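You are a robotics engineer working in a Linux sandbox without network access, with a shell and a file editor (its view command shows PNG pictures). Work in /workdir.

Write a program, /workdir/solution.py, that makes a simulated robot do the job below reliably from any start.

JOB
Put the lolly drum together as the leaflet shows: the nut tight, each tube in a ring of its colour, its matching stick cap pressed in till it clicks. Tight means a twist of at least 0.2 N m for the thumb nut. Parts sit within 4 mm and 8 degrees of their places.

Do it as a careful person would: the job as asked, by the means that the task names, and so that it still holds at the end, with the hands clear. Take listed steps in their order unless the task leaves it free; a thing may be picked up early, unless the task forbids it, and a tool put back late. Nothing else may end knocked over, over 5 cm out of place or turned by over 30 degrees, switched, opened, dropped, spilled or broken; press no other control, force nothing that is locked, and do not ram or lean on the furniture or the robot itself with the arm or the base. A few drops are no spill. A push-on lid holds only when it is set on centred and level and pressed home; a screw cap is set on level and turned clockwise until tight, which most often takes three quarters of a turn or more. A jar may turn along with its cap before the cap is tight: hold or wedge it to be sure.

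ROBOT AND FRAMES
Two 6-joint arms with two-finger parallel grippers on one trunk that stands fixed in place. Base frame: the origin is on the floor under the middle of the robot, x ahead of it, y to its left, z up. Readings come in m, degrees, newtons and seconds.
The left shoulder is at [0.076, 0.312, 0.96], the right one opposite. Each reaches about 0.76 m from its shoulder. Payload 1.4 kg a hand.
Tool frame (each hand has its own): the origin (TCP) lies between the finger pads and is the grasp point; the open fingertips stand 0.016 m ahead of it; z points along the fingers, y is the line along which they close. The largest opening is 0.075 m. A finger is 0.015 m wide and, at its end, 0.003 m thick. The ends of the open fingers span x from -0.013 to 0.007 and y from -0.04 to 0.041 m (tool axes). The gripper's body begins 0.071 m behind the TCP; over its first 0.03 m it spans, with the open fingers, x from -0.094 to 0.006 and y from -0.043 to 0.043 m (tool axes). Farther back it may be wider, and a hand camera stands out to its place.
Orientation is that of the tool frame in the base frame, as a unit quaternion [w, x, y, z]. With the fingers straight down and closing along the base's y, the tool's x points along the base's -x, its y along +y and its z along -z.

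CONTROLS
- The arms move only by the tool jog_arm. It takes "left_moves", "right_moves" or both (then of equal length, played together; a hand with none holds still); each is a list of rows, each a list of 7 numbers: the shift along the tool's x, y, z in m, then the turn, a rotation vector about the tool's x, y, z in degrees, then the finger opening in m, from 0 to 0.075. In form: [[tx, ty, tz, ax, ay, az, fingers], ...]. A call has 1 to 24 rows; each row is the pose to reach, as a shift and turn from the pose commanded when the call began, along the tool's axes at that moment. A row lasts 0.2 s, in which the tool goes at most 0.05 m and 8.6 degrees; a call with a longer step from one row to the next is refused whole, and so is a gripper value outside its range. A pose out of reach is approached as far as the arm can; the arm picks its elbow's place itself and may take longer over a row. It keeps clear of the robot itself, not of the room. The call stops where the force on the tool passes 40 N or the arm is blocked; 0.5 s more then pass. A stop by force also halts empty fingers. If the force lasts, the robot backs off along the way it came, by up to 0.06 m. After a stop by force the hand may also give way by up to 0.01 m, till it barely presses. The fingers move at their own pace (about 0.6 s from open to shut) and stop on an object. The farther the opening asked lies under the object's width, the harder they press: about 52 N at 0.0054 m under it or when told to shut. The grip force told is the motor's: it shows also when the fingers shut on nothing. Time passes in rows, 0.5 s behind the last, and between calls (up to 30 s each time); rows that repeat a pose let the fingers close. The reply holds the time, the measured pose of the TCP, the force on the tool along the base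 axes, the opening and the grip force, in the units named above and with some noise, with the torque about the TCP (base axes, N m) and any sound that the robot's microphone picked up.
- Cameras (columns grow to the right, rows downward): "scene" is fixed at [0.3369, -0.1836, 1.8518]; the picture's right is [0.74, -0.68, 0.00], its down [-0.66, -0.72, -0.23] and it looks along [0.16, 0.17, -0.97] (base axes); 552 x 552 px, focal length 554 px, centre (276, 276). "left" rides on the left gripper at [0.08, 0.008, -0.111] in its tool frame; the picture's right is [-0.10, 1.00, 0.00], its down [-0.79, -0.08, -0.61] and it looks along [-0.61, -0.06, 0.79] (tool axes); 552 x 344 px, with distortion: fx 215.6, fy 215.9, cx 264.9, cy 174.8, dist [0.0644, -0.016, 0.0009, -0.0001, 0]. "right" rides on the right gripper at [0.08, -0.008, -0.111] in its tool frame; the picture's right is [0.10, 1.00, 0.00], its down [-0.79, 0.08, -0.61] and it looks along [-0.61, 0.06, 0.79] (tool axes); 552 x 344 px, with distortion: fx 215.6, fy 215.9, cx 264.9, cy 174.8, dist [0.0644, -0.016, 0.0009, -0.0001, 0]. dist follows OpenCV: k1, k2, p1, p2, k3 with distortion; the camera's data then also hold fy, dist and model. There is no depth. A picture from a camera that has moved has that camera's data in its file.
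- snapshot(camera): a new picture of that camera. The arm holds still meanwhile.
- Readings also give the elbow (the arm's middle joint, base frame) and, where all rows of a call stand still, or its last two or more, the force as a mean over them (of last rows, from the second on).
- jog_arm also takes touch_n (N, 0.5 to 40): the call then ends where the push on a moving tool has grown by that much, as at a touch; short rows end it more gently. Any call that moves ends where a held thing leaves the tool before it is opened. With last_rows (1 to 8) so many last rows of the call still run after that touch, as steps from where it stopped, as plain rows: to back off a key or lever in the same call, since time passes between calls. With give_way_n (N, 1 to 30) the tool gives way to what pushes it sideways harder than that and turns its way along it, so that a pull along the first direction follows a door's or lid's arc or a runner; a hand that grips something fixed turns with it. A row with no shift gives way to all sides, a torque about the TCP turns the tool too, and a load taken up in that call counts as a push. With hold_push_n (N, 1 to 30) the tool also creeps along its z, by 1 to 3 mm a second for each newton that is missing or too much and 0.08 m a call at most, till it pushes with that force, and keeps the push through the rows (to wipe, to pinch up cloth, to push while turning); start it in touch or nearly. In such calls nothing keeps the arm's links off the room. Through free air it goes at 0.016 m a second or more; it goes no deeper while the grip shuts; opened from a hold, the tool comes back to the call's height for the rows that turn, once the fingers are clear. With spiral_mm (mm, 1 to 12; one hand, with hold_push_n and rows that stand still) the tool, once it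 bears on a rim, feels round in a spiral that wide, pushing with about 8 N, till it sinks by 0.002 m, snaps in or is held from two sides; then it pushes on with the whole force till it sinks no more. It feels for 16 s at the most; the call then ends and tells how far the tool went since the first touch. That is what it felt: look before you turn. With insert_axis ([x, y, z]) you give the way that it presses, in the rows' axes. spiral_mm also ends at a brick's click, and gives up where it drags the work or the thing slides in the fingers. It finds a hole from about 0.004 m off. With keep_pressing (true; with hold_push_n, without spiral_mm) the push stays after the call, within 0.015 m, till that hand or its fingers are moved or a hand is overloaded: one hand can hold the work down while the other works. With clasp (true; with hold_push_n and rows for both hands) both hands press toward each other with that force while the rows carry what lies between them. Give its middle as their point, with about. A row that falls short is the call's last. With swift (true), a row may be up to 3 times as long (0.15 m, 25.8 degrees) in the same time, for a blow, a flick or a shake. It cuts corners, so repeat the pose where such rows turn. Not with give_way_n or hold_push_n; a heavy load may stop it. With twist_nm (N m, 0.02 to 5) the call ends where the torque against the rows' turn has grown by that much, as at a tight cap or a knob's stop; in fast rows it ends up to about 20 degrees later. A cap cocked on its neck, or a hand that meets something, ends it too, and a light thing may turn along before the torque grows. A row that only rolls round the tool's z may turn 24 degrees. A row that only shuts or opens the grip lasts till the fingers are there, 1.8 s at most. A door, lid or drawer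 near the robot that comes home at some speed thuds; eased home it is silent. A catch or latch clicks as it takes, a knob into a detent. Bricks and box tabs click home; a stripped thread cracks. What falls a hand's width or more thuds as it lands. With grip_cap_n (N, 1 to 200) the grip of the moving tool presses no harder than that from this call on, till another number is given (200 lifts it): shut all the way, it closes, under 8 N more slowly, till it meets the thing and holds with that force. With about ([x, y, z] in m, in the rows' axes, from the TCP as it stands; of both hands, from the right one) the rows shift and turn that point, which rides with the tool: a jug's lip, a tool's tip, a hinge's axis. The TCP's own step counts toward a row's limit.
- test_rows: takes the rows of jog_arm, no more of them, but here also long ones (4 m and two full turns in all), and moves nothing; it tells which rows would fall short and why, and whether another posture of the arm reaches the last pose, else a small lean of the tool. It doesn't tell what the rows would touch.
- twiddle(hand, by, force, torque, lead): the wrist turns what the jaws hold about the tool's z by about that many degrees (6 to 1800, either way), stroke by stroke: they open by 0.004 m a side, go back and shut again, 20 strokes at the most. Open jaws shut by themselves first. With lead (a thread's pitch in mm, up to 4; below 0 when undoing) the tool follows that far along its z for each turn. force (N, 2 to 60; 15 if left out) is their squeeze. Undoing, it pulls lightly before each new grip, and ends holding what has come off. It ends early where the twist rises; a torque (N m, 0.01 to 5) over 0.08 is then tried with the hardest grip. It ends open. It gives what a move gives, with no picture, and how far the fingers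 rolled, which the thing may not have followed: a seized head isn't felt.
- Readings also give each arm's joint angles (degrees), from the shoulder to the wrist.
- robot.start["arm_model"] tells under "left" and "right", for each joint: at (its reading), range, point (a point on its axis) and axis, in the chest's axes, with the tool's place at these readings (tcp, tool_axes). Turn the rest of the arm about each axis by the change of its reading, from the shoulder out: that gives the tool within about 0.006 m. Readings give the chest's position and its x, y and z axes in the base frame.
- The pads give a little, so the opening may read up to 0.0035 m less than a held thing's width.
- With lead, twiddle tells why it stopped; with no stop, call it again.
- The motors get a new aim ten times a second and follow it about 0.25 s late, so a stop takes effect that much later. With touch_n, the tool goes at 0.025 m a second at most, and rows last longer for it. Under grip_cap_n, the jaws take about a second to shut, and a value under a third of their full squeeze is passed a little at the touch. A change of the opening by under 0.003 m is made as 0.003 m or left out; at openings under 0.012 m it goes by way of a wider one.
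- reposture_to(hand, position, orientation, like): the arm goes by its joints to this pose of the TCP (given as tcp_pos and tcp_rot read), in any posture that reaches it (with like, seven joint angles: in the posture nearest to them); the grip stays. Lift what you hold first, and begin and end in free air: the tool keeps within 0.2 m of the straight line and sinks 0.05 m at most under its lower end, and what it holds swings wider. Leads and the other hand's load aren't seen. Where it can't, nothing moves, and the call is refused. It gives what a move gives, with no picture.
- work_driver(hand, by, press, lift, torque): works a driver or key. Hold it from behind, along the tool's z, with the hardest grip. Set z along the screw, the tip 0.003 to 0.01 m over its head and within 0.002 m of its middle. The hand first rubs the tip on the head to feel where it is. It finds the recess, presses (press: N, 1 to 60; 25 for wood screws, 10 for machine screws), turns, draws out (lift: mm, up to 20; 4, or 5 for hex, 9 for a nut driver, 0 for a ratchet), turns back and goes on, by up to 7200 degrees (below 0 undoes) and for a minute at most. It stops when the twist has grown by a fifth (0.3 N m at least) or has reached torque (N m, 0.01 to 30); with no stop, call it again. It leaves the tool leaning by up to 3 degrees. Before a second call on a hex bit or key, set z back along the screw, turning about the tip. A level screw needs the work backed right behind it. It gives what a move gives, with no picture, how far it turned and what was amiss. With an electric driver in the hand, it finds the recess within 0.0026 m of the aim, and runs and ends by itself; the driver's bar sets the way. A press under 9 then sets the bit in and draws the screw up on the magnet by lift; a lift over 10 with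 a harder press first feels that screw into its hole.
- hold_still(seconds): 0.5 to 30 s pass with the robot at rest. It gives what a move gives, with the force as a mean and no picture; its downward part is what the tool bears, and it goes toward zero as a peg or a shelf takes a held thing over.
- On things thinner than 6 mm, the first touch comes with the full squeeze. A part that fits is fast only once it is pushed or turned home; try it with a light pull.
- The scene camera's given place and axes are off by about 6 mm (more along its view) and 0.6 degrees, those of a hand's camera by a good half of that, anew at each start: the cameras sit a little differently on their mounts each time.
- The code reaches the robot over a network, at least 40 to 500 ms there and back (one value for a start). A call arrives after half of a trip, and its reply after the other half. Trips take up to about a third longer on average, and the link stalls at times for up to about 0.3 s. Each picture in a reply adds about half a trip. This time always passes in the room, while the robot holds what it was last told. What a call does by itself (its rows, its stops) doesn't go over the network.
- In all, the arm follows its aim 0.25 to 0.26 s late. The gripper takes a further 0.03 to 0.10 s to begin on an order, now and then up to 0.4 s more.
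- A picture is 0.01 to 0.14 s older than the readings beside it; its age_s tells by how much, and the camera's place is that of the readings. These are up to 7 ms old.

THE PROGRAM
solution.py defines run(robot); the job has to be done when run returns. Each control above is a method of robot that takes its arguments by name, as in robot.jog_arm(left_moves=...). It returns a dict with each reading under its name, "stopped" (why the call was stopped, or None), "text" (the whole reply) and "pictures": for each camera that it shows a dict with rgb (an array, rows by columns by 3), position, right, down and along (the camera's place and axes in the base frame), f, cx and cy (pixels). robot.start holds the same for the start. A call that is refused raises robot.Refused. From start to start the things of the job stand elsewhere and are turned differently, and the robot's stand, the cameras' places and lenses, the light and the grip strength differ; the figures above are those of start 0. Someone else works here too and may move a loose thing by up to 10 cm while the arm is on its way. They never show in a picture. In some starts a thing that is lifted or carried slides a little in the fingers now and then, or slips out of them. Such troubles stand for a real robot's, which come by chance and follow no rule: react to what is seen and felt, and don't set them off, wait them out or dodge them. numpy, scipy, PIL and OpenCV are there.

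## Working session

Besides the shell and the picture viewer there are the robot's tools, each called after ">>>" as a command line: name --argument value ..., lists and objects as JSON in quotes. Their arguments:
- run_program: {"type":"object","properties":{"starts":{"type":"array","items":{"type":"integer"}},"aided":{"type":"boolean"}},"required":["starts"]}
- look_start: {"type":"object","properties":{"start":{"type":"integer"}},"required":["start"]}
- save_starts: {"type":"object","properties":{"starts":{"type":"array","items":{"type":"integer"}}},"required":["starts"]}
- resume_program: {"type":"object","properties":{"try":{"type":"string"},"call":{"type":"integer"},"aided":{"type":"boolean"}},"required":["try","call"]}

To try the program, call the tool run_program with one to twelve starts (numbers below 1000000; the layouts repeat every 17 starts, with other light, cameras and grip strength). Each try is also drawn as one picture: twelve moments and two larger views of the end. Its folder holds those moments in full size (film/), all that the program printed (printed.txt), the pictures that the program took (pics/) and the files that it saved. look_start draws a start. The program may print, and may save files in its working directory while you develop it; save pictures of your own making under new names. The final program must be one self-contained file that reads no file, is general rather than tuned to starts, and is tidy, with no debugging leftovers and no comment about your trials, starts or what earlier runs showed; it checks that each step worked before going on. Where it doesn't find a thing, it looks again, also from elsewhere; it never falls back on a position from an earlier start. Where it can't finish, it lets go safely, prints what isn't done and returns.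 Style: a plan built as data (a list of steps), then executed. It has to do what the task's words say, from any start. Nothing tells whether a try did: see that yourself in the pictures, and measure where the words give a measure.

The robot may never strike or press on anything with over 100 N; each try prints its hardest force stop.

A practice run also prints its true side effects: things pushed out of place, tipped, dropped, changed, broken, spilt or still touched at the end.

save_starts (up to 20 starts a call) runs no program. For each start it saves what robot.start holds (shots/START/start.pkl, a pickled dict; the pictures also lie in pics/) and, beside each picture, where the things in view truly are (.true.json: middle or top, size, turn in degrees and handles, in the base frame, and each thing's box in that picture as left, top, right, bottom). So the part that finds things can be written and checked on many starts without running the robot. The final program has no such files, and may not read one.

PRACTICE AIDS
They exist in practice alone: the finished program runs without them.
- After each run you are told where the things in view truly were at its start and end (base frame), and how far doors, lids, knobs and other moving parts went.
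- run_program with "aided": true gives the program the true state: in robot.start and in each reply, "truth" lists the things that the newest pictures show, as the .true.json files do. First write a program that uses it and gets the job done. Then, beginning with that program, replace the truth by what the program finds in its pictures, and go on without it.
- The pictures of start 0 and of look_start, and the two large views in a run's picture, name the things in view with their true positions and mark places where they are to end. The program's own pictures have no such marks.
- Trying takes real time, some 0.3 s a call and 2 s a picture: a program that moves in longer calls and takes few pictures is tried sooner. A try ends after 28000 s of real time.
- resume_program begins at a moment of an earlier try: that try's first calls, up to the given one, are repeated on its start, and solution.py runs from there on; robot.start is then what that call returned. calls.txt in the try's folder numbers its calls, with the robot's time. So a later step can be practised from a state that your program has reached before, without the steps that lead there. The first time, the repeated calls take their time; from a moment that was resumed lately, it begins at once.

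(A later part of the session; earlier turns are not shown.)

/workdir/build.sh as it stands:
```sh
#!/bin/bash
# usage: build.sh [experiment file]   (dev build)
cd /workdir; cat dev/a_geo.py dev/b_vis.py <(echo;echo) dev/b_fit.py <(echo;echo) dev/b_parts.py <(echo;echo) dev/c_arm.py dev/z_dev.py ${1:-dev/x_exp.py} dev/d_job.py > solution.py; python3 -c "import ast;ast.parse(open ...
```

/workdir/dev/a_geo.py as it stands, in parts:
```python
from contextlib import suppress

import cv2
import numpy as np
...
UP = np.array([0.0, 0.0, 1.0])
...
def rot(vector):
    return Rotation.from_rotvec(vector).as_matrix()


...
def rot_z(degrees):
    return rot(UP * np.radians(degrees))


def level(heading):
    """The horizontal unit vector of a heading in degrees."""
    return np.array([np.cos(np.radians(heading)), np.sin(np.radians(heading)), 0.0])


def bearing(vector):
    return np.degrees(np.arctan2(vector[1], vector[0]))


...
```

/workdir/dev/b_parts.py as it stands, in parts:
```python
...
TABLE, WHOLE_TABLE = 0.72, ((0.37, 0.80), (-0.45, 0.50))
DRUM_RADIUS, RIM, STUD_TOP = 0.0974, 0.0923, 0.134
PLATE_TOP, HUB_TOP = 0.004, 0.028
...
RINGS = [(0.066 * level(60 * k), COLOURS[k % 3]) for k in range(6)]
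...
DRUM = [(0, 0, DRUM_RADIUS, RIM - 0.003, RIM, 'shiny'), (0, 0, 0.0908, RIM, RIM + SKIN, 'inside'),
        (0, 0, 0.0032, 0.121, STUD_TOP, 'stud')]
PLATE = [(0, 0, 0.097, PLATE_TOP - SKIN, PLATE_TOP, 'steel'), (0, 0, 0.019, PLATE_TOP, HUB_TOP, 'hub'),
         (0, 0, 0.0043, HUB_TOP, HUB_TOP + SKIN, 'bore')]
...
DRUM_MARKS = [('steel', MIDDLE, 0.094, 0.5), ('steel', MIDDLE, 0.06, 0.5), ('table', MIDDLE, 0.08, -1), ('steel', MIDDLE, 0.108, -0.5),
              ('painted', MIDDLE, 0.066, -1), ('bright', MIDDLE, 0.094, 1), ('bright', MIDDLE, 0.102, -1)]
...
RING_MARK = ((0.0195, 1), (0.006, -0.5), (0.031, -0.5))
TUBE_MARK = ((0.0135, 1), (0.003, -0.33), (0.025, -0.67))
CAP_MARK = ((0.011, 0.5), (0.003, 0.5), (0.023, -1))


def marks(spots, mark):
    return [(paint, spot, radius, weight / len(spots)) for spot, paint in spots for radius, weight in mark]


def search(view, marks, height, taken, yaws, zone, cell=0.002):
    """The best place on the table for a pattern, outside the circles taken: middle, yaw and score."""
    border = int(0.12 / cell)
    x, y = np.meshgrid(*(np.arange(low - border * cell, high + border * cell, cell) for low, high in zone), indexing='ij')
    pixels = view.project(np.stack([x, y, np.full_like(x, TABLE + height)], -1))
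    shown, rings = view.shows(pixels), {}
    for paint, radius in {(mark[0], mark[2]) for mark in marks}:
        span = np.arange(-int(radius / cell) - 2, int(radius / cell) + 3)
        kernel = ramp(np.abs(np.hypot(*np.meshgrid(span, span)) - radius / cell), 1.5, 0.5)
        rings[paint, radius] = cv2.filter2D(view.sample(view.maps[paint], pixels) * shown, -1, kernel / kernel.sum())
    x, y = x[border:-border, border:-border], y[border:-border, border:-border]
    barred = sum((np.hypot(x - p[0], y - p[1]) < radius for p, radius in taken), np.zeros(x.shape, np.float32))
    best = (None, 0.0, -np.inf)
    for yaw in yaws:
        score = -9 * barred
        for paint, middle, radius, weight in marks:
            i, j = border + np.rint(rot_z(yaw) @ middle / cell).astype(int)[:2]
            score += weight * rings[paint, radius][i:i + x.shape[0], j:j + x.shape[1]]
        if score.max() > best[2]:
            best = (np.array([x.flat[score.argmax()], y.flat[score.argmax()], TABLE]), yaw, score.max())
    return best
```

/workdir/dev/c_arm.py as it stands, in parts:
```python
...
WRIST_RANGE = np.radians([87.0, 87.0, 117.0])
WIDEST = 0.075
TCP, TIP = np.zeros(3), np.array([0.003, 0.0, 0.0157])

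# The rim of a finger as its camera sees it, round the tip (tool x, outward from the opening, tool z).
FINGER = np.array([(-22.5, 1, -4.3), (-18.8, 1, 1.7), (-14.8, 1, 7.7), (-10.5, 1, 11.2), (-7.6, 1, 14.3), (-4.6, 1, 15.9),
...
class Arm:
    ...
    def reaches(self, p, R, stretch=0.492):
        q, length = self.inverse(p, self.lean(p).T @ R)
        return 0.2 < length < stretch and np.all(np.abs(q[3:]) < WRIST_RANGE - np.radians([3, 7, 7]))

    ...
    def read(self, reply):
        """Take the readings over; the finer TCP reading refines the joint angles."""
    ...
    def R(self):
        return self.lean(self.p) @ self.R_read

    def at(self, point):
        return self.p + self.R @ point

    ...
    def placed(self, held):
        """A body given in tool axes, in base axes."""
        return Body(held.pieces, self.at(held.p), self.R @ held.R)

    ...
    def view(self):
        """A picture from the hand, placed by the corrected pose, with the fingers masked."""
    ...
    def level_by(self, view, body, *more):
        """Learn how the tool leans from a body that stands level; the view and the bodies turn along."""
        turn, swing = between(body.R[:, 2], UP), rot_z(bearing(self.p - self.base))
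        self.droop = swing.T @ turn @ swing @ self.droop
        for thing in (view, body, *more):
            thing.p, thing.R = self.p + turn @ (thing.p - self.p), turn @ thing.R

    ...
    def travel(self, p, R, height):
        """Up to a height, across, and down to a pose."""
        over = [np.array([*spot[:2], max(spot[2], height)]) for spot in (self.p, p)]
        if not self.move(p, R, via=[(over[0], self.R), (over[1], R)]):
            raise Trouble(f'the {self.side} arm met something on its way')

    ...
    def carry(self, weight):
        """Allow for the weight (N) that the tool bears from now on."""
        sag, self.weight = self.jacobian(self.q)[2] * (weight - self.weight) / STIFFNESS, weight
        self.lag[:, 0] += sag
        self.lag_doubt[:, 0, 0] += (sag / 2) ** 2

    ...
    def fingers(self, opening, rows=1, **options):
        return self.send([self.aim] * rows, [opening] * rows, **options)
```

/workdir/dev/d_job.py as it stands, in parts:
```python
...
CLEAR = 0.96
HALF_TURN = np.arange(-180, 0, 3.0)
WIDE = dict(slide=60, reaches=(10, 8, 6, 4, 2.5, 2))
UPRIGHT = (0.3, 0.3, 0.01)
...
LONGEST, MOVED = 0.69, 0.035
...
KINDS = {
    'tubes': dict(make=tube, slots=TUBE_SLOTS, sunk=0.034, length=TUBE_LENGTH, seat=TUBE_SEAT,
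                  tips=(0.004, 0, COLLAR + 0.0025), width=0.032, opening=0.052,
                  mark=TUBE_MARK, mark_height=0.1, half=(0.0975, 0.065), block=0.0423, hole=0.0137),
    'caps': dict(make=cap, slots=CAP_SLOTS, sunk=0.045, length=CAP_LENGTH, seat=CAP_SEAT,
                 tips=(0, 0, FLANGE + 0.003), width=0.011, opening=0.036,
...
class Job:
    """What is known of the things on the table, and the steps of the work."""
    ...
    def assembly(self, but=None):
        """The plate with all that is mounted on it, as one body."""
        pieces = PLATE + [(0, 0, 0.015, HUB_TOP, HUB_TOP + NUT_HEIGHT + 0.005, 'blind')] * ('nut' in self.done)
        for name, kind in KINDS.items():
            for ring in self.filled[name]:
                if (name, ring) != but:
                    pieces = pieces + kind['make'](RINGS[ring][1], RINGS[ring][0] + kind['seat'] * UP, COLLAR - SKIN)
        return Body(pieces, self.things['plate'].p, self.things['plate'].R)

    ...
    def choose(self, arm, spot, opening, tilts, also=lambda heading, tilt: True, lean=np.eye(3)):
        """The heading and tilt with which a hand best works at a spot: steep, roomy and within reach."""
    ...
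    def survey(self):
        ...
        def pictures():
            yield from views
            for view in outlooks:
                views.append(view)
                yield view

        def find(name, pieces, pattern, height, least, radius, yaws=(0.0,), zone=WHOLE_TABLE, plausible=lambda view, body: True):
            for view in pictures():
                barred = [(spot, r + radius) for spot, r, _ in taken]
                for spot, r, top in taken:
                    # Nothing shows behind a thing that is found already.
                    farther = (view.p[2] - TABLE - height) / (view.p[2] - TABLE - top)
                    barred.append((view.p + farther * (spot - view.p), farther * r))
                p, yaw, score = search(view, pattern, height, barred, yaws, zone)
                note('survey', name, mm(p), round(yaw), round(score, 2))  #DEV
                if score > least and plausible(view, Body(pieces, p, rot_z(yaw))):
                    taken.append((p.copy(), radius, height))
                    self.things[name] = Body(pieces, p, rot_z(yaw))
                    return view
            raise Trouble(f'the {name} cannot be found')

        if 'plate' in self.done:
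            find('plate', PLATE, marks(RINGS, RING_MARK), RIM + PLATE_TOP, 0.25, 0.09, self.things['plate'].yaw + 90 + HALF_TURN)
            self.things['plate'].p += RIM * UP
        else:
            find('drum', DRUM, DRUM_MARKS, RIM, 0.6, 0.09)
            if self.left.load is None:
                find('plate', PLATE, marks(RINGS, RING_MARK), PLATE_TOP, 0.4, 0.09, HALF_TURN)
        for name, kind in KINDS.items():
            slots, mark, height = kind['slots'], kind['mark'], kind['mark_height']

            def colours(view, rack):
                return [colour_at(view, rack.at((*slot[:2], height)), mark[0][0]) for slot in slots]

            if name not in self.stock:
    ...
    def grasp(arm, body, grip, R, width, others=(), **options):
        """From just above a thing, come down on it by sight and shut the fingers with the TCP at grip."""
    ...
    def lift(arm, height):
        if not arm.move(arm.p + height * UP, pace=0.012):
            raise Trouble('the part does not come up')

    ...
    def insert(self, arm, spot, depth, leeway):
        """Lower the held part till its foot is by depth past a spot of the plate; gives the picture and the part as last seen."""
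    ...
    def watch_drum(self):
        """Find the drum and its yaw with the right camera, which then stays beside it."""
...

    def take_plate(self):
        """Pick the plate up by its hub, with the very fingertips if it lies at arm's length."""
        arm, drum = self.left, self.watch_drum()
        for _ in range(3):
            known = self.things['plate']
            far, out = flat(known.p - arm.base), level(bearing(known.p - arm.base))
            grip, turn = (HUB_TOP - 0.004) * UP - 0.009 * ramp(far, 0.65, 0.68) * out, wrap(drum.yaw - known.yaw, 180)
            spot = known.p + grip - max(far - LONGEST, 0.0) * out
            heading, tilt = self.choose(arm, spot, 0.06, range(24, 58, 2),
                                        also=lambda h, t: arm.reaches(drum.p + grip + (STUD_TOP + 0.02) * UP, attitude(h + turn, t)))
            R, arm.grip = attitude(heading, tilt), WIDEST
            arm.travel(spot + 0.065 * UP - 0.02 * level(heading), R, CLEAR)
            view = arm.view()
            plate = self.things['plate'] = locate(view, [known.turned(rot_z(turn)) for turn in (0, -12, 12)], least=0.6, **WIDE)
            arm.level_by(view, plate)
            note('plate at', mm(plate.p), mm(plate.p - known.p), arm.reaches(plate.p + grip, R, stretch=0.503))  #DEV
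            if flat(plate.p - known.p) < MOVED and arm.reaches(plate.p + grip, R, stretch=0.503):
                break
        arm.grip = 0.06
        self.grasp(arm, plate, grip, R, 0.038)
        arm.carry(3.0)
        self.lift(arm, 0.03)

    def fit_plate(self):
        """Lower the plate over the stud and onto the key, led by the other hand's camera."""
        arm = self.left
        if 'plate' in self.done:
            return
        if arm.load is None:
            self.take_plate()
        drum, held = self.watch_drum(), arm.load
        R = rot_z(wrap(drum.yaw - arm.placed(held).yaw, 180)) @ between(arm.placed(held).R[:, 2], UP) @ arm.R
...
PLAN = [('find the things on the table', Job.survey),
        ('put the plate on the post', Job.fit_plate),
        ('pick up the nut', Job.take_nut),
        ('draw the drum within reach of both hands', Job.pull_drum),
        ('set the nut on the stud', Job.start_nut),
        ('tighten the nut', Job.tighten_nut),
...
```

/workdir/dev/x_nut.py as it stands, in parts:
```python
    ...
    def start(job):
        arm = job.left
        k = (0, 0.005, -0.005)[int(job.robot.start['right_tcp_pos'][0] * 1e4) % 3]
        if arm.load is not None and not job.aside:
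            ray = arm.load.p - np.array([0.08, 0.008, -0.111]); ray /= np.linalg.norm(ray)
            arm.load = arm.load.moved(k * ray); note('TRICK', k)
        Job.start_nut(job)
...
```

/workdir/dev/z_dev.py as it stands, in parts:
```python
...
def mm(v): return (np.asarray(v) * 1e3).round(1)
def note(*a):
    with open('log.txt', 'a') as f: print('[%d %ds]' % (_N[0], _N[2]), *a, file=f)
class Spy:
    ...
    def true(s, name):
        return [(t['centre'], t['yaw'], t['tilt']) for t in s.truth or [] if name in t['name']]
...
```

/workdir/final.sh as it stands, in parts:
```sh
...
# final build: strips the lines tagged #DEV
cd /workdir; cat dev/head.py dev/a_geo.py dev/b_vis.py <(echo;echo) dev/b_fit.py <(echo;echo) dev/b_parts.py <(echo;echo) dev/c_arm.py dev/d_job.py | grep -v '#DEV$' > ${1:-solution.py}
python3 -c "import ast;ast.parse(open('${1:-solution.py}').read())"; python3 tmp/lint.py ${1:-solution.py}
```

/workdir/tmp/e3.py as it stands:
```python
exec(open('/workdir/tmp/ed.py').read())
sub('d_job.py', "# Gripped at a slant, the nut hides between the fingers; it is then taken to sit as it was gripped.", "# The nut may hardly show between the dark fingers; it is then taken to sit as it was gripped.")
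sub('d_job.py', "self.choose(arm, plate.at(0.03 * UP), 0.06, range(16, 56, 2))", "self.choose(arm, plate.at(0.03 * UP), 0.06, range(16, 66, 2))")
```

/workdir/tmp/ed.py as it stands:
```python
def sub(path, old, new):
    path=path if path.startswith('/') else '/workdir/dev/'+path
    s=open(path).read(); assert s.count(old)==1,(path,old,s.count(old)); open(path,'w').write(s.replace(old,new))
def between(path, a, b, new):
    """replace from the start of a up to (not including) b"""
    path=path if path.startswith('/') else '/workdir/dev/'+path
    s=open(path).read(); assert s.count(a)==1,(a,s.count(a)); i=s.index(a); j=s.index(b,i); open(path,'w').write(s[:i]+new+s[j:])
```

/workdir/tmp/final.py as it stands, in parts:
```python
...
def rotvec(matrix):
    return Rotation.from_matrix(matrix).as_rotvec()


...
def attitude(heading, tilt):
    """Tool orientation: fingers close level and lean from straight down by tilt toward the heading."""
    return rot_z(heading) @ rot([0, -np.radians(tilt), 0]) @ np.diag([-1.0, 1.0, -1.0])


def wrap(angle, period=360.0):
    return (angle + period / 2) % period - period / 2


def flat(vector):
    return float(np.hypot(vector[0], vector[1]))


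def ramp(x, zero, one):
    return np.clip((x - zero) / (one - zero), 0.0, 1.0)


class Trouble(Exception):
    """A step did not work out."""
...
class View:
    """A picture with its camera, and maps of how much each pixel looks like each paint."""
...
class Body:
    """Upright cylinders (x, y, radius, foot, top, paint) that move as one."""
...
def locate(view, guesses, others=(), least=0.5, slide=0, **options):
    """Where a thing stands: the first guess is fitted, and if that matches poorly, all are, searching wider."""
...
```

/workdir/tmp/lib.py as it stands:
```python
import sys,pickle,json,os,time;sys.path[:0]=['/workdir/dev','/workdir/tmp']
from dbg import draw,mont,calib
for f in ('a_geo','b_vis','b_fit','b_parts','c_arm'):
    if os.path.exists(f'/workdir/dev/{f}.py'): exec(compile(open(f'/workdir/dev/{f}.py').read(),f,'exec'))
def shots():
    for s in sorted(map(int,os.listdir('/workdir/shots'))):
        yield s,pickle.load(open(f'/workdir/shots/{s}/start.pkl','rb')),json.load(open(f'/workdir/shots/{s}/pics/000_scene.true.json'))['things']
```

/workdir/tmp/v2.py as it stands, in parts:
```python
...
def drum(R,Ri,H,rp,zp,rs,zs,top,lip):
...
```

```bash
cd /workdir && cat > tmp/p1.py <<'EOF'
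import sys; sys.path.insert(0,'tmp')
from ed import *
s=open('/workdir/dev/b_parts.py').read()
if 'def propped_plates' not in s:
    s=s.rstrip('\n')+'''


def propped_plates(view, drum):
    """Matches (score, body) for a plate that has come to lie on the drum's rim, on each side of it and at each slope."""
    for way in range(0, 360, 15):
        rim = drum.at(DRUM_RADIUS * level(way) + RIM * UP)
        for slope, outside in PROPS:
            turn, turned = rot(np.radians(slope) * level(way + 90)), copy(view)
            turned.p, turned.R = rim + (view.p - rim) @ turn, turn.T @ view.R
            zone = (rim + outside * level(way))[:2, None] + (-0.03, 0.03)
            p, yaw, score = search(turned, marks(RINGS, RING_MARK), RIM + PLATE_TOP, [], HALF_TURN, zone)
            yield score, Body(PLATE, rim + turn @ (p + RIM * UP - rim), turn @ rot_z(yaw))
'''
    s=s.replace('''CAP_MARK = ((0.011, 0.5), (0.003, 0.5), (0.023, -1))
''','''CAP_MARK = ((0.011, 0.5), (0.003, 0.5), (0.023, -1))
HALF_TURN = np.arange(-180, 0, 3.0)

# How a plate can lie on the rim, with its other edge on the table or on the stud: its slope, and its middle from the rim.
PROPS = ((30, 0.088), (35, 0.064), (42, 0.041), (52, 0.02), (23, -0.015), (23, -0.05), (0, -0.031))
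''')
    open('/workdir/dev/b_parts.py','w').write(s)
    sub('d_job.py',"HALF_TURN = np.arange(-180, 0, 3.0)\n","")
    sub('a_geo.py',"from contextlib import suppress\n","from contextlib import suppress\nfrom copy import copy\n")
EOF
python3 tmp/p1.py; head -12 dev/a_geo.py
cat > tmp/p2.py <<'EOF'
exec(open('/workdir/tmp/lib.py').read())
from PIL import Image
np.set_printoptions(precision=3,suppress=True)
def load(f):
    d=json.load(open(f[:-4]+'.json')); d['rgb']=np.array(Image.open(f).convert('RGB')); return View(d)
for f in sys.argv[1:]:
    v=load(f)
    p,_,sd=search(v,DRUM_MARKS,RIM,[],(0.0,),WHOLE_TABLE); drum=Body(DRUM,p)
    t=time.time(); L=sorted(propped_plates(v,drum),key=lambda o:-o[0]); t=time.time()-t
    q,yaw,s=search(v,marks(RINGS,RING_MARK),PLATE_TOP,[(p,0.18)],HALF_TURN,WHOLE_TABLE)
    print(f[-30:],'drum',p[:2],round(sd,2),'level',q[:2],round(s,2),'%.1fs'%t)
    for s,b in L[:3]: print('    ',round(s,2),b.at(0.014*UP),round(b.tilt),round(bearing(b.R[:,2])),round(b.yaw))
EOF
python3 tmp/p2.py runs/042_start229/pics/{004_scene,028_scene,031_left,035_right,042_left,046_right}.png
```

```text
from contextlib import suppress
from copy import copy

import cv2
import numpy as np
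from scipy.spatial.transform import Rotation

UP = np.array([0.0, 0.0, 1.0])


# ---------------------------------------------------------------- geometry

42_start229/pics/004_scene.png drum [0.598 0.032] 0.88 level [0.67  0.288] 0.72 4.1s
     0.17 [0.643 0.091 0.826] 0 0 -180
     0.17 [0.635 0.146 0.811] 42 75 -113
     0.17 [0.646 0.168 0.792] 42 60 -112
42_start229/pics/028_scene.png drum [0.598 0.032] 0.94 level [0.53  0.278] 0.17 4.1s
     0.25 [0.645 0.21  0.778] 30 75 -105
     0.11 [0.588 0.214 0.77 ] 35 90 -36
     0.11 [0.522 0.23  0.763] 30 105 -144
042_start229/pics/031_left.png drum [0.58  0.042] 0.76 level [ 0.524 -0.32 ] 0.16 4.0s
     0.53 [0.62  0.218 0.772] 35 75 -105
     0.49 [0.611 0.215 0.783] 30 75 -102
     0.22 [0.61  0.217 0.783] 30 90 -107
42_start229/pics/035_right.png drum [0.574 0.042] 0.73 level [ 0.462 -0.234] 0.18 4.0s
     0.2 [ 0.452 -0.108  0.773] 30 -135 -149
     0.2 [ 0.455 -0.113  0.773] 30 -120 -147
     0.16 [ 0.469 -0.117  0.765] 35 -120 -158
042_start229/pics/042_left.png drum [0.58  0.042] 0.77 level [ 0.524 -0.32 ] 0.16 3.8s
     0.53 [0.62  0.218 0.772] 35 75 -105
     0.49 [0.611 0.215 0.783] 30 75 -102
     0.22 [0.61  0.217 0.783] 30 90 -107
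42_start229/pics/046_right.png drum [0.574 0.042] 0.73 level [ 0.462 -0.234] 0.18 3.8s
     0.2 [ 0.452 -0.108  0.773] 30 -135 -149
     0.2 [ 0.455 -0.113  0.773] 30 -120 -147
     0.17 [ 0.469 -0.117  0.765] 35 -120 -158
```

```bash
cd /workdir && cat > tmp/p3.py <<'EOF'
import sys; sys.path.insert(0,'tmp')
from ed import *
sub('b_parts.py',"""        score = -9 * barred
        for paint, middle, radius, weight in marks:
            i, j = border + np.rint(rot_z(yaw) @ middle / cell).astype(int)[:2]
""","""        score, turn = -9 * barred, rot_z(yaw)
        for paint, middle, radius, weight in marks:
            i, j = border + np.rint(turn @ middle / cell).astype(int)[:2]
""")
sub('b_parts.py',"+ (-0.03, 0.03)\n","+ (-0.04, 0.04)\n")
sub('b_parts.py',"""            yield score, Body(PLATE, rim + turn @ (p + RIM * UP - rim), turn @ rot_z(yaw))
""","""            # Seen askew and half behind the drum, the rings match less well than those of a plate that lies flat.
            yield score + 0.1, Body(PLATE, rim + turn @ (p + RIM * UP - rim), turn @ rot_z(yaw))
""")
between('d_job.py',"        def find(name, pieces,","        for name, kind in KINDS.items():\n            slots, mark, height","""        def find(name, pieces, pattern, height, least, radius, yaws=(0.0,), zone=WHOLE_TABLE, plausible=lambda view, body: True):
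            for view in pictures():
                barred = [(spot, r + radius) for spot, r, _ in taken]
                for spot, r, top in taken:
                    # Nothing shows behind a thing that is found already.
                    farther = (view.p[2] - TABLE - height) / (view.p[2] - TABLE - top)
                    barred.append((view.p + farther * (spot - view.p), farther * r))
                p, yaw, score = search(view, pattern, height, barred, yaws, zone)
                matches = [(score, Body(pieces, p, rot_z(yaw)))]
                if name == 'plate' and name not in self.done and self.aside:
                    matches += propped_plates(view, self.things['drum'])
                score, body = max(matches, key=lambda match: match[0])
                note('survey', name, mm(body.p), round(body.yaw), round(body.tilt), round(score, 2))  #DEV
                if score > least and plausible(view, body):
                    taken.append((body.p.copy(), radius, height))
                    self.things[name] = body
                    return view
            raise Trouble(f'the {name} cannot be found')

        if 'plate' in self.done:
            find('plate', PLATE, marks(RINGS, RING_MARK), RIM + PLATE_TOP, 0.25, 0.09, self.things['plate'].yaw + 90 + HALF_TURN)
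            self.things['plate'].p += RIM * UP
        else:
            with suppress(Trouble if 'drum' in self.things else ()):
                find('drum', DRUM, DRUM_MARKS, RIM, 0.6, 0.09)
            if self.left.load is None:
                find('plate', PLATE, marks(RINGS, RING_MARK), PLATE_TOP, 0.4, 0.09, HALF_TURN)
""")
between('d_job.py',"    def take_plate(self):","    def fit_plate(self):",'''    def take_plate(self):
        """Pick the plate up by its hub, leaning as it leans, and with the very fingertips if it lies at arm's length."""
        arm, drum = self.left, self.watch_drum()
        for _ in range(4):
            known = self.things['plate']
            far, out = flat(known.p - arm.base), level(bearing(known.p - arm.base))
            lean, turn = between(UP, known.R[:, 2]), wrap(drum.yaw - known.yaw, 180)
            grip = lean @ ((HUB_TOP - 0.004) * UP - 0.009 * ramp(far, 0.65, 0.68) * out)
            spot = known.p + grip - max(far - LONGEST, 0.0) * out
            heading, tilt = self.choose(arm, spot, 0.06, range(24, 58, 2),
                                        lambda h, t: arm.reaches(drum.p + grip + (STUD_TOP + 0.02) * UP, attitude(h + turn, t)), lean)
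            R, arm.grip = lean @ attitude(heading, tilt), WIDEST
            arm.travel(spot + lean @ (0.065 * UP - 0.02 * level(heading)), R, CLEAR)
            view = arm.view()
            plate = locate(view, [known.turned(rot(np.radians(spin) * known.R[:, 2])) for spin in (0, -12, 12)], least=0.6, **WIDE)
            arm.level_by(view, plate)
            self.things['plate'] = plate
            note('plate at', mm(plate.p), mm(plate.p - known.p), round(plate.tilt), round(plate.support, 2), arm.reaches(plate.p + grip, R, stretch=0.503), self.robot.true('plate'))  #DEV
            as_known = flat(plate.p - known.p) < MOVED and np.linalg.norm(plate.R[:, 2] - known.R[:, 2]) < np.radians(5)
            if as_known and arm.reaches(plate.p + grip, R, stretch=0.503):
                break
        arm.grip = 0.06
        self.grasp(arm, plate, grip, R, 0.038)
        arm.carry(3.0)
        self.lift(arm, 0.03)

''')
sub('c_arm.py','''        """Learn how the tool leans from a body that stands level; the view and the bodies turn along."""
''','''        """Learn how the tool leans from a body that stands level; the view and the bodies turn along."""
        if body.tilt > ASKEW:
            return
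''')
sub('c_arm.py',"WIDEST = 0.075\n","WIDEST = 0.075\n")
sub('c_arm.py',"# The rim of a finger as its camera","# A thing that seems to lean by more than this (degrees) truly does: the tool's own lean is less.\nASKEW = 14\n\n# The rim of a finger as its camera")
EOF
python3 tmp/p3.py; grep -n "level_by" dev/*.py | grep -v "^dev/e\|old_job"; grep -n "more" dev/c_arm.py
cat > dev/x_drop.py <<'EOF'
NOSCENE = False
def trick(job, arm, name): pass
def drop(job):
    arm = job.left
    if job.aside: return
    job.take_plate()
    drum, held = job.watch_drum(), arm.load
    import glob
    k = int(job.robot.start['right_tcp_pos'][0] * 1e4) % len(DROPS)
    R = rot_z(wrap(drum.yaw - arm.placed(held).yaw, 180)) @ between(arm.placed(held).R[:, 2], UP) @ arm.R
    a = arm.placed(held).p - drum.p; a[2] = 0
    part = 1 - DROPS[k] / flat(a)
    R = rot(part * rotvec(R @ arm.R.T)) @ arm.R
    arm.travel(drum.at((0, 0, STUD_TOP + 0.031)) + a * (1 - part) - R @ held.p, R, TABLE + STUD_TOP + 0.055)
    arm.load = None; arm.carry(0.0); arm.fingers(0.07); job.robot.hold_still(seconds=1.5)
    job.robot.snapshot(camera='scene'); note('TRICK', DROPS[k], job.robot.true('plate'), job.robot.true('lolly drum'))
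DROPS = (0.185, 0.17, 0.15, 0.13, 0.11, 0.085)
def dev_start(job):
    del PLAN[2:]
    def step(job):
        if not job.aside:
            drop(job); raise Trouble('dropped')
        Job.fit_plate(job)
    PLAN[1] = ('plate', step)
    return job, 0
def save_state(job, tag): pass
EOF
./build.sh dev/x_drop.py
python3 - <<'EOF'
import pickle,os
for s in sorted(map(int,os.listdir('/workdir/shots'))):
    d=pickle.load(open(f'/workdir/shots/{s}/start.pkl','rb')); print(s,s%17,int(d['right_tcp_pos'][0]*1e4)%6,end=' | ')
EOF
```

```text
dev/c_arm.py:181:    def level_by(self, view, body, *more):
dev/d_job.py:208:        arm.level_by(view, self.things['plate'])
dev/d_job.py:215:            arm.level_by(view, rack)
dev/d_job.py:286:            arm.level_by(view, body)
dev/d_job.py:361:        self.right.level_by(view, drum)
dev/d_job.py:381:            arm.level_by(view, plate)
12:# A thing that seems to lean by more than this (degrees) truly does: the tool's own lean is less.
181:    def level_by(self, view, body, *more):
187:        for thing in (view, body, *more):
unused in save_state {'keep'}
unused in trick {'arm', 'name', 'job'}
unused in trick {'arm', 'name', 'job'}
unused in drop {'glob'}
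unused in save_state {'job', 'tag'}
unused in choose {'heading'}
unused in take_nut {'h'}
never used load_state
0 0 1 | 1 1 0 | 2 2 5 | 3 3 3 | 4 4 4 | 5 5 3 | 6 6 5 | 7 7 2 | 8 8 3 | 9 9 3 | 10 10 2 | 11 11 2 | 12 12 5 | 13 13 1 | 14 14 3 | 15 15 1 | 16 16 4 | 100 15 2 | 101 16 0 | 102 0 2 | 103 1 0 | 104 2 4 | 105 3 3 | 106 4 1 | 107 5 0 | 108 6 5 | 109 7 2 | 110 8 3 | 111 9 4 | 112 10 3 | 113 11 0 | 114 12 5 | 115 13 0 | 116 14 0 | 117 15 3 | 118 16 5 | 119 0 4 | 120 1 2 | 121 2 2 | 122 3 3 | 123 4 5 | 124 5 1 | 125 6 4 | 126 7 5 | 127 8 1 | 128 9 0 | 129 10 0 | 130 11 0 | 131 12 3 | 132 13 3 | 133 14 1 | 134 15 2 | 135 16 1 | 136 0 3 | 137 1 5 | 138 2 2 | 139 3 1 | 
```

```bash
cd /workdir && python3 - <<'EOF'
import sys; sys.path.insert(0,'tmp')
from ed import *
sub('c_arm.py',"def level_by(self, view, body, *more):","def level_by(self, view, body):")
sub('c_arm.py',"for thing in (view, body, *more):","for thing in (view, body):")
sub('c_arm.py',"the view and the bodies turn along","the view and the body turn along")
EOF
./build.sh dev/x_drop.py | grep -v unused
```

```text
never used load_state
```

>>> run_program --starts '[1,0,13,7,100,8,4,2]' --aided true

```text
start 1: the program ran to its end; ended at 131 s after 81 calls; force stops 0; side effects: none; picture: runs/043_start1/film.png
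truly, at the start (base frame, m): lolly drum middle [0.618, 0.05, 0.787], turned -102.0 degrees; drum plate middle [0.675, 0.307, 0.734], turned -85.0 degrees; red lolly tube middle [0.542, -0.152, 0.774], turned -110.0 degrees; green lolly tube middle [0.482, -0.13, 0.774], turned -110.0 degrees; orange lolly tube middle [0.52, -0.212, 0.774], turned -110.0 degrees; red lolly tube middle [0.438, -0.25, 0.774], turned -110.0 degrees; green lolly tube middle [0.498, -0.272, 0.774], turned -110.0 degrees; orange lolly tube middle [0.46, -0.19, 0.774], turned -110.0 degrees; thumb nut middle [0.465, -0.016, 0.728], turned -66.0 degrees; red stick cap middle [0.458, 0.214, 0.771], turned -76.0 degrees; green stick cap middle [0.513, 0.227, 0.771], turned -76.0 degrees; orange stick cap middle [0.432, 0.319, 0.771], turned -76.0 degrees; red stick cap middle [0.499, 0.28, 0.771], turned -76.0 degrees; green stick cap middle [0.445, 0.266, 0.771], turned -76.0 degrees; orange stick cap middle [0.486, 0.332, 0.771], turned -76.0 degrees; stick holder middle [0.472, 0.273, 0.747], turned -76.0 degrees
truly, at the end (base frame, m): lolly drum middle [0.618, 0.05, 0.787], turned -102.0 degrees; drum plate middle [0.618, 0.05, 0.826], turned -101.0 degrees; red lolly tube middle [0.542, -0.152, 0.774], turned -110.0 degrees; green lolly tube middle [0.482, -0.13, 0.774], turned -110.0 degrees; orange lolly tube middle [0.52, -0.212, 0.774], turned -110.0 degrees; red lolly tube middle [0.438, -0.25, 0.774], turned -110.0 degrees; green lolly tube middle [0.498, -0.272, 0.774], turned -110.0 degrees; orange lolly tube middle [0.46, -0.19, 0.774], turned -110.0 degrees; thumb nut middle [0.465, -0.016, 0.728], turned -66.0 degrees; red stick cap middle [0.458, 0.214, 0.771],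 turned -76.0 degrees; green stick cap middle [0.513, 0.227, 0.771], turned -76.0 degrees; orange stick cap middle [0.432, 0.319, 0.771], turned -76.0 degrees; red stick cap middle [0.499, 0.28, 0.771], turned -76.0 degrees; green stick cap middle [0.445, 0.266, 0.771], turned -76.0 degrees; orange stick cap middle [0.486, 0.332, 0.771], turned -76.0 degrees; stick holder middle [0.472, 0.273, 0.747], turned -76.0 degrees
Trying to plate: dropped.
The lolly drum is put together.

start 0: the program ran to its end; ended at 104 s after 64 calls; force stops 0; side effects: none; picture: runs/043_start0/film.png
truly, at the start (base frame, m): lolly drum middle [0.617, 0.057, 0.787], turned -85.0 degrees; drum plate middle [0.658, 0.321, 0.734], turned -99.0 degrees; red lolly tube middle [0.501, -0.102, 0.774], turned -83.0 degrees; green lolly tube middle [0.438, -0.11, 0.774], turned -83.0 degrees; orange lolly tube middle [0.509, -0.166, 0.774], turned -83.0 degrees; red lolly tube middle [0.452, -0.237, 0.774], turned -83.0 degrees; green lolly tube middle [0.516, -0.23, 0.774], turned -83.0 degrees; orange lolly tube middle [0.445, -0.173, 0.774], turned -83.0 degrees; thumb nut middle [0.446, 0.043, 0.728], turned -113.0 degrees; red stick cap middle [0.449, 0.217, 0.771], turned -84.0 degrees; green stick cap middle [0.505, 0.223, 0.771], turned -84.0 degrees; orange stick cap middle [0.438, 0.324, 0.771], turned -84.0 degrees; red stick cap middle [0.499, 0.277, 0.771], turned -84.0 degrees; green stick cap middle [0.443, 0.271, 0.771], turned -84.0 degrees; orange stick cap middle [0.493, 0.33, 0.771], turned -84.0 degrees; stick holder middle [0.471, 0.274, 0.747], turned -84.0 degrees
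truly, at the end (base frame, m): lolly drum middle [0.617, 0.057, 0.787], turned -85.0 degrees; drum plate middle [0.617, 0.057, 0.826], turned -83.0 degrees; red lolly tube middle [0.501, -0.102, 0.774], turned -83.0 degrees; green lolly tube middle [0.438, -0.11, 0.774], turned -83.0 degrees; orange lolly tube middle [0.509, -0.166, 0.774], turned -83.0 degrees; red lolly tube middle [0.452, -0.237, 0.774], turned -83.0 degrees; green lolly tube middle [0.516, -0.23, 0.774], turned -83.0 degrees; orange lolly tube middle [0.445, -0.173, 0.774], turned -83.0 degrees; thumb nut middle [0.446, 0.043, 0.728], turned -113.0 degrees; red stick cap middle [0.449, 0.217, 0.771], turned -84.0 degrees; green stick cap middle [0.505, 0.223, 0.771], turned -84.0 degrees; orange stick cap middle [0.438, 0.324, 0.771], turned -84.0 degrees; red stick cap middle [0.499, 0.277, 0.771], turned -84.0 degrees; green stick cap middle [0.443, 0.271, 0.771], turned -84.0 degrees; orange stick cap middle [0.493, 0.33, 0.771], turned -84.0 degrees; stick holder middle [0.471, 0.274, 0.747], turned -84.0 degrees
Trying to plate: dropped.
The lolly drum is put together.

start 13: the program ran to its end; ended at 126 s after 75 calls; force stops 0; side effects: none; picture: runs/043_start13/film.png
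truly, at the start (base frame, m): lolly drum middle [0.594, 0.057, 0.787], turned -90.0 degrees; drum plate middle [0.669, 0.297, 0.734], turned -95.0 degrees; red lolly tube middle [0.527, -0.165, 0.774], turned -104.0 degrees; green lolly tube middle [0.465, -0.149, 0.774], turned -104.0 degrees; orange lolly tube middle [0.511, -0.227, 0.774], turned -104.0 degrees; red lolly tube middle [0.433, -0.273, 0.774], turned -104.0 degrees; green lolly tube middle [0.495, -0.289, 0.774], turned -104.0 degrees; orange lolly tube middle [0.449, -0.211, 0.774], turned -104.0 degrees; thumb nut middle [0.443, -0.041, 0.728], turned -95.0 degrees; red stick cap middle [0.448, 0.249, 0.771], turned -94.0 degrees; green stick cap middle [0.504, 0.245, 0.771], turned -94.0 degrees; orange stick cap middle [0.456, 0.357, 0.771], turned -94.0 degrees; red stick cap middle [0.508, 0.299, 0.771], turned -94.0 degrees; green stick cap middle [0.452, 0.303, 0.771], turned -94.0 degrees; orange stick cap middle [0.512, 0.353, 0.771], turned -94.0 degrees; tube holder middle [0.48, -0.219, 0.74], turned -104.0 degrees
truly, at the end (base frame, m): lolly drum middle [0.594, 0.057, 0.787], turned -90.0 degrees; drum plate middle [0.594, 0.057, 0.826], turned -88.0 degrees; red lolly tube middle [0.527, -0.165, 0.774], turned -104.0 degrees; green lolly tube middle [0.465, -0.149, 0.774], turned -104.0 degrees; orange lolly tube middle [0.511, -0.227, 0.774], turned -104.0 degrees; red lolly tube middle [0.433, -0.273, 0.774], turned -104.0 degrees; green lolly tube middle [0.495, -0.289, 0.774], turned -104.0 degrees; orange lolly tube middle [0.449, -0.211, 0.774], turned -104.0 degrees; thumb nut middle [0.443, -0.041, 0.728], turned -95.0 degrees; red stick cap middle [0.448, 0.249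, 0.771], turned -94.0 degrees; green stick cap middle [0.504, 0.245, 0.771], turned -94.0 degrees; orange stick cap middle [0.456, 0.357, 0.771], turned -94.0 degrees; red stick cap middle [0.508, 0.299, 0.771], turned -94.0 degrees; green stick cap middle [0.452, 0.303, 0.771], turned -94.0 degrees; orange stick cap middle [0.512, 0.353, 0.771], turned -94.0 degrees; stick holder middle [0.48, 0.301, 0.747], turned -94.0 degrees
Trying to plate: dropped.
The lolly drum is put together.

start 7: the program ran to its end; ended at 113 s after 73 calls; force stops 0; side effects: none; picture: runs/043_start7/film.png
truly, at the start (base frame, m): lolly drum middle [0.589, 0.055, 0.787], turned -84.0 degrees; drum plate middle [0.664, 0.293, 0.734], turned -89.0 degrees; red lolly tube middle [0.531, -0.14, 0.774], turned -71.0 degrees; green lolly tube middle [0.471, -0.16, 0.774], turned -71.0 degrees; orange lolly tube middle [0.552, -0.2, 0.774], turned -71.0 degrees; red lolly tube middle [0.512, -0.281, 0.774], turned -71.0 degrees; green lolly tube middle [0.572, -0.261, 0.774], turned -71.0 degrees; orange lolly tube middle [0.491, -0.221, 0.774], turned -71.0 degrees; thumb nut middle [0.424, 0.028, 0.728], turned -70.0 degrees; red stick cap middle [0.441, 0.219, 0.771], turned -100.0 degrees; green stick cap middle [0.496, 0.21, 0.771], turned -100.0 degrees; orange stick cap middle [0.46, 0.326, 0.771], turned -100.0 degrees; red stick cap middle [0.506, 0.263, 0.771], turned -100.0 degrees; green stick cap middle [0.45, 0.273, 0.771], turned -100.0 degrees; orange stick cap middle [0.515, 0.316, 0.771], turned -100.0 degrees; stick holder middle [0.478, 0.268, 0.747], turned -100.0 degrees
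truly, at the end (base frame, m): lolly drum middle [0.589, 0.055, 0.787], turned -84.0 degrees; drum plate middle [0.59, 0.056, 0.826], turned -83.0 degrees; red lolly tube middle [0.531, -0.14, 0.774], turned -71.0 degrees; green lolly tube middle [0.471, -0.16, 0.774], turned -71.0 degrees; orange lolly tube middle [0.552, -0.2, 0.774], turned -71.0 degrees; red lolly tube middle [0.512, -0.281, 0.774], turned -71.0 degrees; green lolly tube middle [0.572, -0.261, 0.774], turned -71.0 degrees; orange lolly tube middle [0.491, -0.221, 0.774], turned -71.0 degrees; thumb nut middle [0.424, 0.028, 0.728], turned -70.0 degrees; red stick cap middle [0.441, 0.219, 0.771], turned -100.0 degrees; green stick cap middle [0.496, 0.21, 0.771], turned -100.0 degrees; orange stick cap middle [0.46, 0.326, 0.771], turned -100.0 degrees; red stick cap middle [0.506, 0.263, 0.771], turned -100.0 degrees; green stick cap middle [0.45, 0.273, 0.771], turned -100.0 degrees; orange stick cap middle [0.515, 0.316, 0.771], turned -100.0 degrees; stick holder middle [0.478, 0.268, 0.747], turned -100.0 degrees
Trying to plate: dropped.
The lolly drum is put together.

start 100: the program ran to its end; ended at 112 s after 70 calls; force stops 0; side effects: none; picture: runs/043_start100/film.png
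truly, at the start (base frame, m): lolly drum middle [0.591, 0.039, 0.787], turned -91.0 degrees; drum plate middle [0.673, 0.268, 0.734], turned -97.0 degrees; red lolly tube middle [0.576, -0.195, 0.774], turned -120.0 degrees; green lolly tube middle [0.521, -0.163, 0.774], turned -120.0 degrees; orange lolly tube middle [0.544, -0.251, 0.774], turned -120.0 degrees; red lolly tube middle [0.457, -0.274, 0.774], turned -120.0 degrees; green lolly tube middle [0.512, -0.306, 0.774], turned -120.0 degrees; orange lolly tube middle [0.489, -0.219, 0.774], turned -120.0 degrees; thumb nut middle [0.458, 0.038, 0.728], turned -89.0 degrees; red stick cap middle [0.453, 0.255, 0.771], turned -87.0 degrees; green stick cap middle [0.509, 0.258, 0.771], turned -87.0 degrees; orange stick cap middle [0.447, 0.363, 0.771], turned -87.0 degrees; red stick cap middle [0.506, 0.312, 0.771], turned -87.0 degrees; green stick cap middle [0.45, 0.309, 0.771], turned -87.0 degrees; orange stick cap middle [0.503, 0.366, 0.771], turned -87.0 degrees; stick holder middle [0.478, 0.311, 0.747], turned -87.0 degrees
truly, at the end (base frame, m): lolly drum middle [0.591, 0.039, 0.787], turned -91.0 degrees; drum plate middle [0.591, 0.039, 0.826], turned -90.0 degrees; red lolly tube middle [0.576, -0.195, 0.774], turned -120.0 degrees; green lolly tube middle [0.521, -0.163, 0.774], turned -120.0 degrees; orange lolly tube middle [0.544, -0.251, 0.774], turned -120.0 degrees; red lolly tube middle [0.457, -0.274, 0.774], turned -120.0 degrees; green lolly tube middle [0.512, -0.306, 0.774], turned -120.0 degrees; orange lolly tube middle [0.489, -0.219, 0.774], turned -120.0 degrees; thumb nut middle [0.458, 0.038, 0.728], turned -89.0 degrees; red stick cap middle [0.453, 0.255,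 0.771], turned -87.0 degrees; green stick cap middle [0.509, 0.258, 0.771], turned -87.0 degrees; orange stick cap middle [0.447, 0.363, 0.771], turned -87.0 degrees; red stick cap middle [0.506, 0.312, 0.771], turned -87.0 degrees; green stick cap middle [0.45, 0.309, 0.771], turned -87.0 degrees; orange stick cap middle [0.503, 0.366, 0.771], turned -87.0 degrees; stick holder middle [0.478, 0.311, 0.747], turned -87.0 degrees
Trying to plate: dropped.
The lolly drum is put together.

start 8: the program ran to its end; ended at 111 s after 71 calls; force stops 0; side effects: none; picture: runs/043_start8/film.png
truly, at the start (base frame, m): lolly drum middle [0.593, 0.045, 0.787], turned -102.0 degrees; drum plate middle [0.661, 0.301, 0.734], turned -91.0 degrees; red lolly tube middle [0.504, -0.136, 0.774], turned -69.0 degrees; green lolly tube middle [0.444, -0.159, 0.774], turned -69.0 degrees; orange lolly tube middle [0.527, -0.196, 0.774], turned -69.0 degrees; red lolly tube middle [0.49, -0.279, 0.774], turned -69.0 degrees; green lolly tube middle [0.55, -0.255, 0.774], turned -69.0 degrees; orange lolly tube middle [0.467, -0.219, 0.774], turned -69.0 degrees; thumb nut middle [0.431, 0.063, 0.728], turned -74.0 degrees; red stick cap middle [0.443, 0.209, 0.771], turned -95.0 degrees; green stick cap middle [0.499, 0.205, 0.771], turned -95.0 degrees; orange stick cap middle [0.452, 0.317, 0.771], turned -95.0 degrees; red stick cap middle [0.503, 0.258, 0.771], turned -95.0 degrees; green stick cap middle [0.447, 0.263, 0.771], turned -95.0 degrees; orange stick cap middle [0.508, 0.312, 0.771], turned -95.0 degrees; stick holder middle [0.475, 0.261, 0.747], turned -95.0 degrees
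truly, at the end (base frame, m): lolly drum middle [0.593, 0.045, 0.787], turned -102.0 degrees; drum plate middle [0.593, 0.045, 0.826], turned -100.0 degrees; red lolly tube middle [0.504, -0.136, 0.774], turned -69.0 degrees; green lolly tube middle [0.444, -0.159, 0.774], turned -69.0 degrees; orange lolly tube middle [0.527, -0.196, 0.774], turned -69.0 degrees; red lolly tube middle [0.49, -0.279, 0.774], turned -69.0 degrees; green lolly tube middle [0.55, -0.255, 0.774], turned -69.0 degrees; orange lolly tube middle [0.467, -0.219, 0.774], turned -69.0 degrees; thumb nut middle [0.431, 0.063, 0.728], turned -74.0 degrees; red stick cap middle [0.443, 0.209, 0.771], turned -95.0 degrees; green stick cap middle [0.499, 0.205, 0.771], turned -95.0 degrees; orange stick cap middle [0.452, 0.317, 0.771], turned -95.0 degrees; red stick cap middle [0.503, 0.258, 0.771], turned -95.0 degrees; green stick cap middle [0.447, 0.263, 0.771], turned -95.0 degrees; orange stick cap middle [0.508, 0.312, 0.771], turned -95.0 degrees; stick holder middle [0.475, 0.261, 0.747], turned -95.0 degrees
Trying to plate: dropped.
The lolly drum is put together.

start 4: the program ran to its end; ended at 109 s after 62 calls; force stops 0; side effects: none; picture: runs/043_start4/film.png
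truly, at the start (base frame, m): lolly drum middle [0.596, 0.031, 0.787], turned -92.0 degrees; drum plate middle [0.666, 0.283, 0.734], turned -92.0 degrees; red lolly tube middle [0.522, -0.158, 0.774], turned -96.0 degrees; green lolly tube middle [0.458, -0.151, 0.774], turned -96.0 degrees; orange lolly tube middle [0.515, -0.221, 0.774], turned -96.0 degrees; red lolly tube middle [0.444, -0.278, 0.774], turned -96.0 degrees; green lolly tube middle [0.508, -0.285, 0.774], turned -96.0 degrees; orange lolly tube middle [0.451, -0.215, 0.774], turned -96.0 degrees; thumb nut middle [0.425, 0.033, 0.728], turned -69.0 degrees; red stick cap middle [0.451, 0.213, 0.771], turned -88.0 degrees; green stick cap middle [0.507, 0.215, 0.771], turned -88.0 degrees; orange stick cap middle [0.448, 0.321, 0.771], turned -88.0 degrees; red stick cap middle [0.506, 0.269, 0.771], turned -88.0 degrees; green stick cap middle [0.45, 0.267, 0.771], turned -88.0 degrees; orange stick cap middle [0.504, 0.323, 0.771], turned -88.0 degrees; tube holder middle [0.483, -0.218, 0.74], turned -96.0 degrees
truly, at the end (base frame, m): lolly drum middle [0.596, 0.031, 0.787], turned -92.0 degrees; drum plate middle [0.596, 0.031, 0.826], turned -90.0 degrees; red lolly tube middle [0.522, -0.158, 0.774], turned -96.0 degrees; green lolly tube middle [0.458, -0.151, 0.774], turned -96.0 degrees; orange lolly tube middle [0.515, -0.221, 0.774], turned -96.0 degrees; red lolly tube middle [0.444, -0.278, 0.774], turned -96.0 degrees; green lolly tube middle [0.508, -0.285, 0.774], turned -96.0 degrees; orange lolly tube middle [0.451, -0.215, 0.774], turned -96.0 degrees; thumb nut middle [0.425, 0.033, 0.728], turned -69.0 degrees; red stick cap middle [0.451, 0.213, 0.771], turned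 -88.0 degrees; green stick cap middle [0.507, 0.215, 0.771], turned -88.0 degrees; orange stick cap middle [0.448, 0.321, 0.771], turned -88.0 degrees; red stick cap middle [0.506, 0.269, 0.771], turned -88.0 degrees; green stick cap middle [0.45, 0.267, 0.771], turned -88.0 degrees; orange stick cap middle [0.504, 0.323, 0.771], turned -88.0 degrees; stick holder middle [0.478, 0.268, 0.747], turned -88.0 degrees
Trying to plate: dropped.
The lolly drum is put together.

start 2: the program ran to its end; ended at 101 s after 58 calls; force stops 0; side effects: none; picture: runs/043_start2/film.png
truly, at the start (base frame, m): lolly drum middle [0.606, 0.043, 0.787], turned -99.0 degrees; drum plate middle [0.661, 0.316, 0.734], turned -81.0 degrees; red lolly tube middle [0.548, -0.146, 0.774], turned -108.0 degrees; green lolly tube middle [0.487, -0.126, 0.774], turned -108.0 degrees; orange lolly tube middle [0.529, -0.207, 0.774], turned -108.0 degrees; red lolly tube middle [0.448, -0.248, 0.774], turned -108.0 degrees; green lolly tube middle [0.509, -0.268, 0.774], turned -108.0 degrees; orange lolly tube middle [0.468, -0.187, 0.774], turned -108.0 degrees; thumb nut middle [0.416, 0.021, 0.728], turned -84.0 degrees; red stick cap middle [0.437, 0.245, 0.771], turned -92.0 degrees; green stick cap middle [0.493, 0.242, 0.771], turned -92.0 degrees; orange stick cap middle [0.442, 0.353, 0.771], turned -92.0 degrees; red stick cap middle [0.495, 0.296, 0.771], turned -92.0 degrees; green stick cap middle [0.439, 0.299, 0.771], turned -92.0 degrees; orange stick cap middle [0.498, 0.35, 0.771], turned -92.0 degrees; stick holder middle [0.467, 0.298, 0.747], turned -92.0 degrees
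truly, at the end (base frame, m): lolly drum middle [0.606, 0.043, 0.787], turned -99.0 degrees; drum plate middle [0.606, 0.043, 0.826], turned -97.0 degrees; red lolly tube middle [0.548, -0.146, 0.774], turned -108.0 degrees; green lolly tube middle [0.487, -0.126, 0.774], turned -108.0 degrees; orange lolly tube middle [0.529, -0.207, 0.774], turned -108.0 degrees; red lolly tube middle [0.448, -0.248, 0.774], turned -108.0 degrees; green lolly tube middle [0.509, -0.268, 0.774], turned -108.0 degrees; orange lolly tube middle [0.468, -0.187, 0.774], turned -108.0 degrees; thumb nut middle [0.416, 0.021, 0.728], turned -84.0 degrees; red stick cap middle [0.437, 0.245, 0.771], turned -92.0 degrees; green stick cap middle [0.493, 0.242, 0.771], turned -92.0 degrees; orange stick cap middle [0.442, 0.353, 0.771], turned -92.0 degrees; red stick cap middle [0.495, 0.296, 0.771], turned -92.0 degrees; green stick cap middle [0.439, 0.299, 0.771], turned -92.0 degrees; orange stick cap middle [0.498, 0.35, 0.771], turned -92.0 degrees; stick holder middle [0.467, 0.298, 0.747], turned -92.0 degrees
Trying to plate: dropped.
The lolly drum is put together.
```

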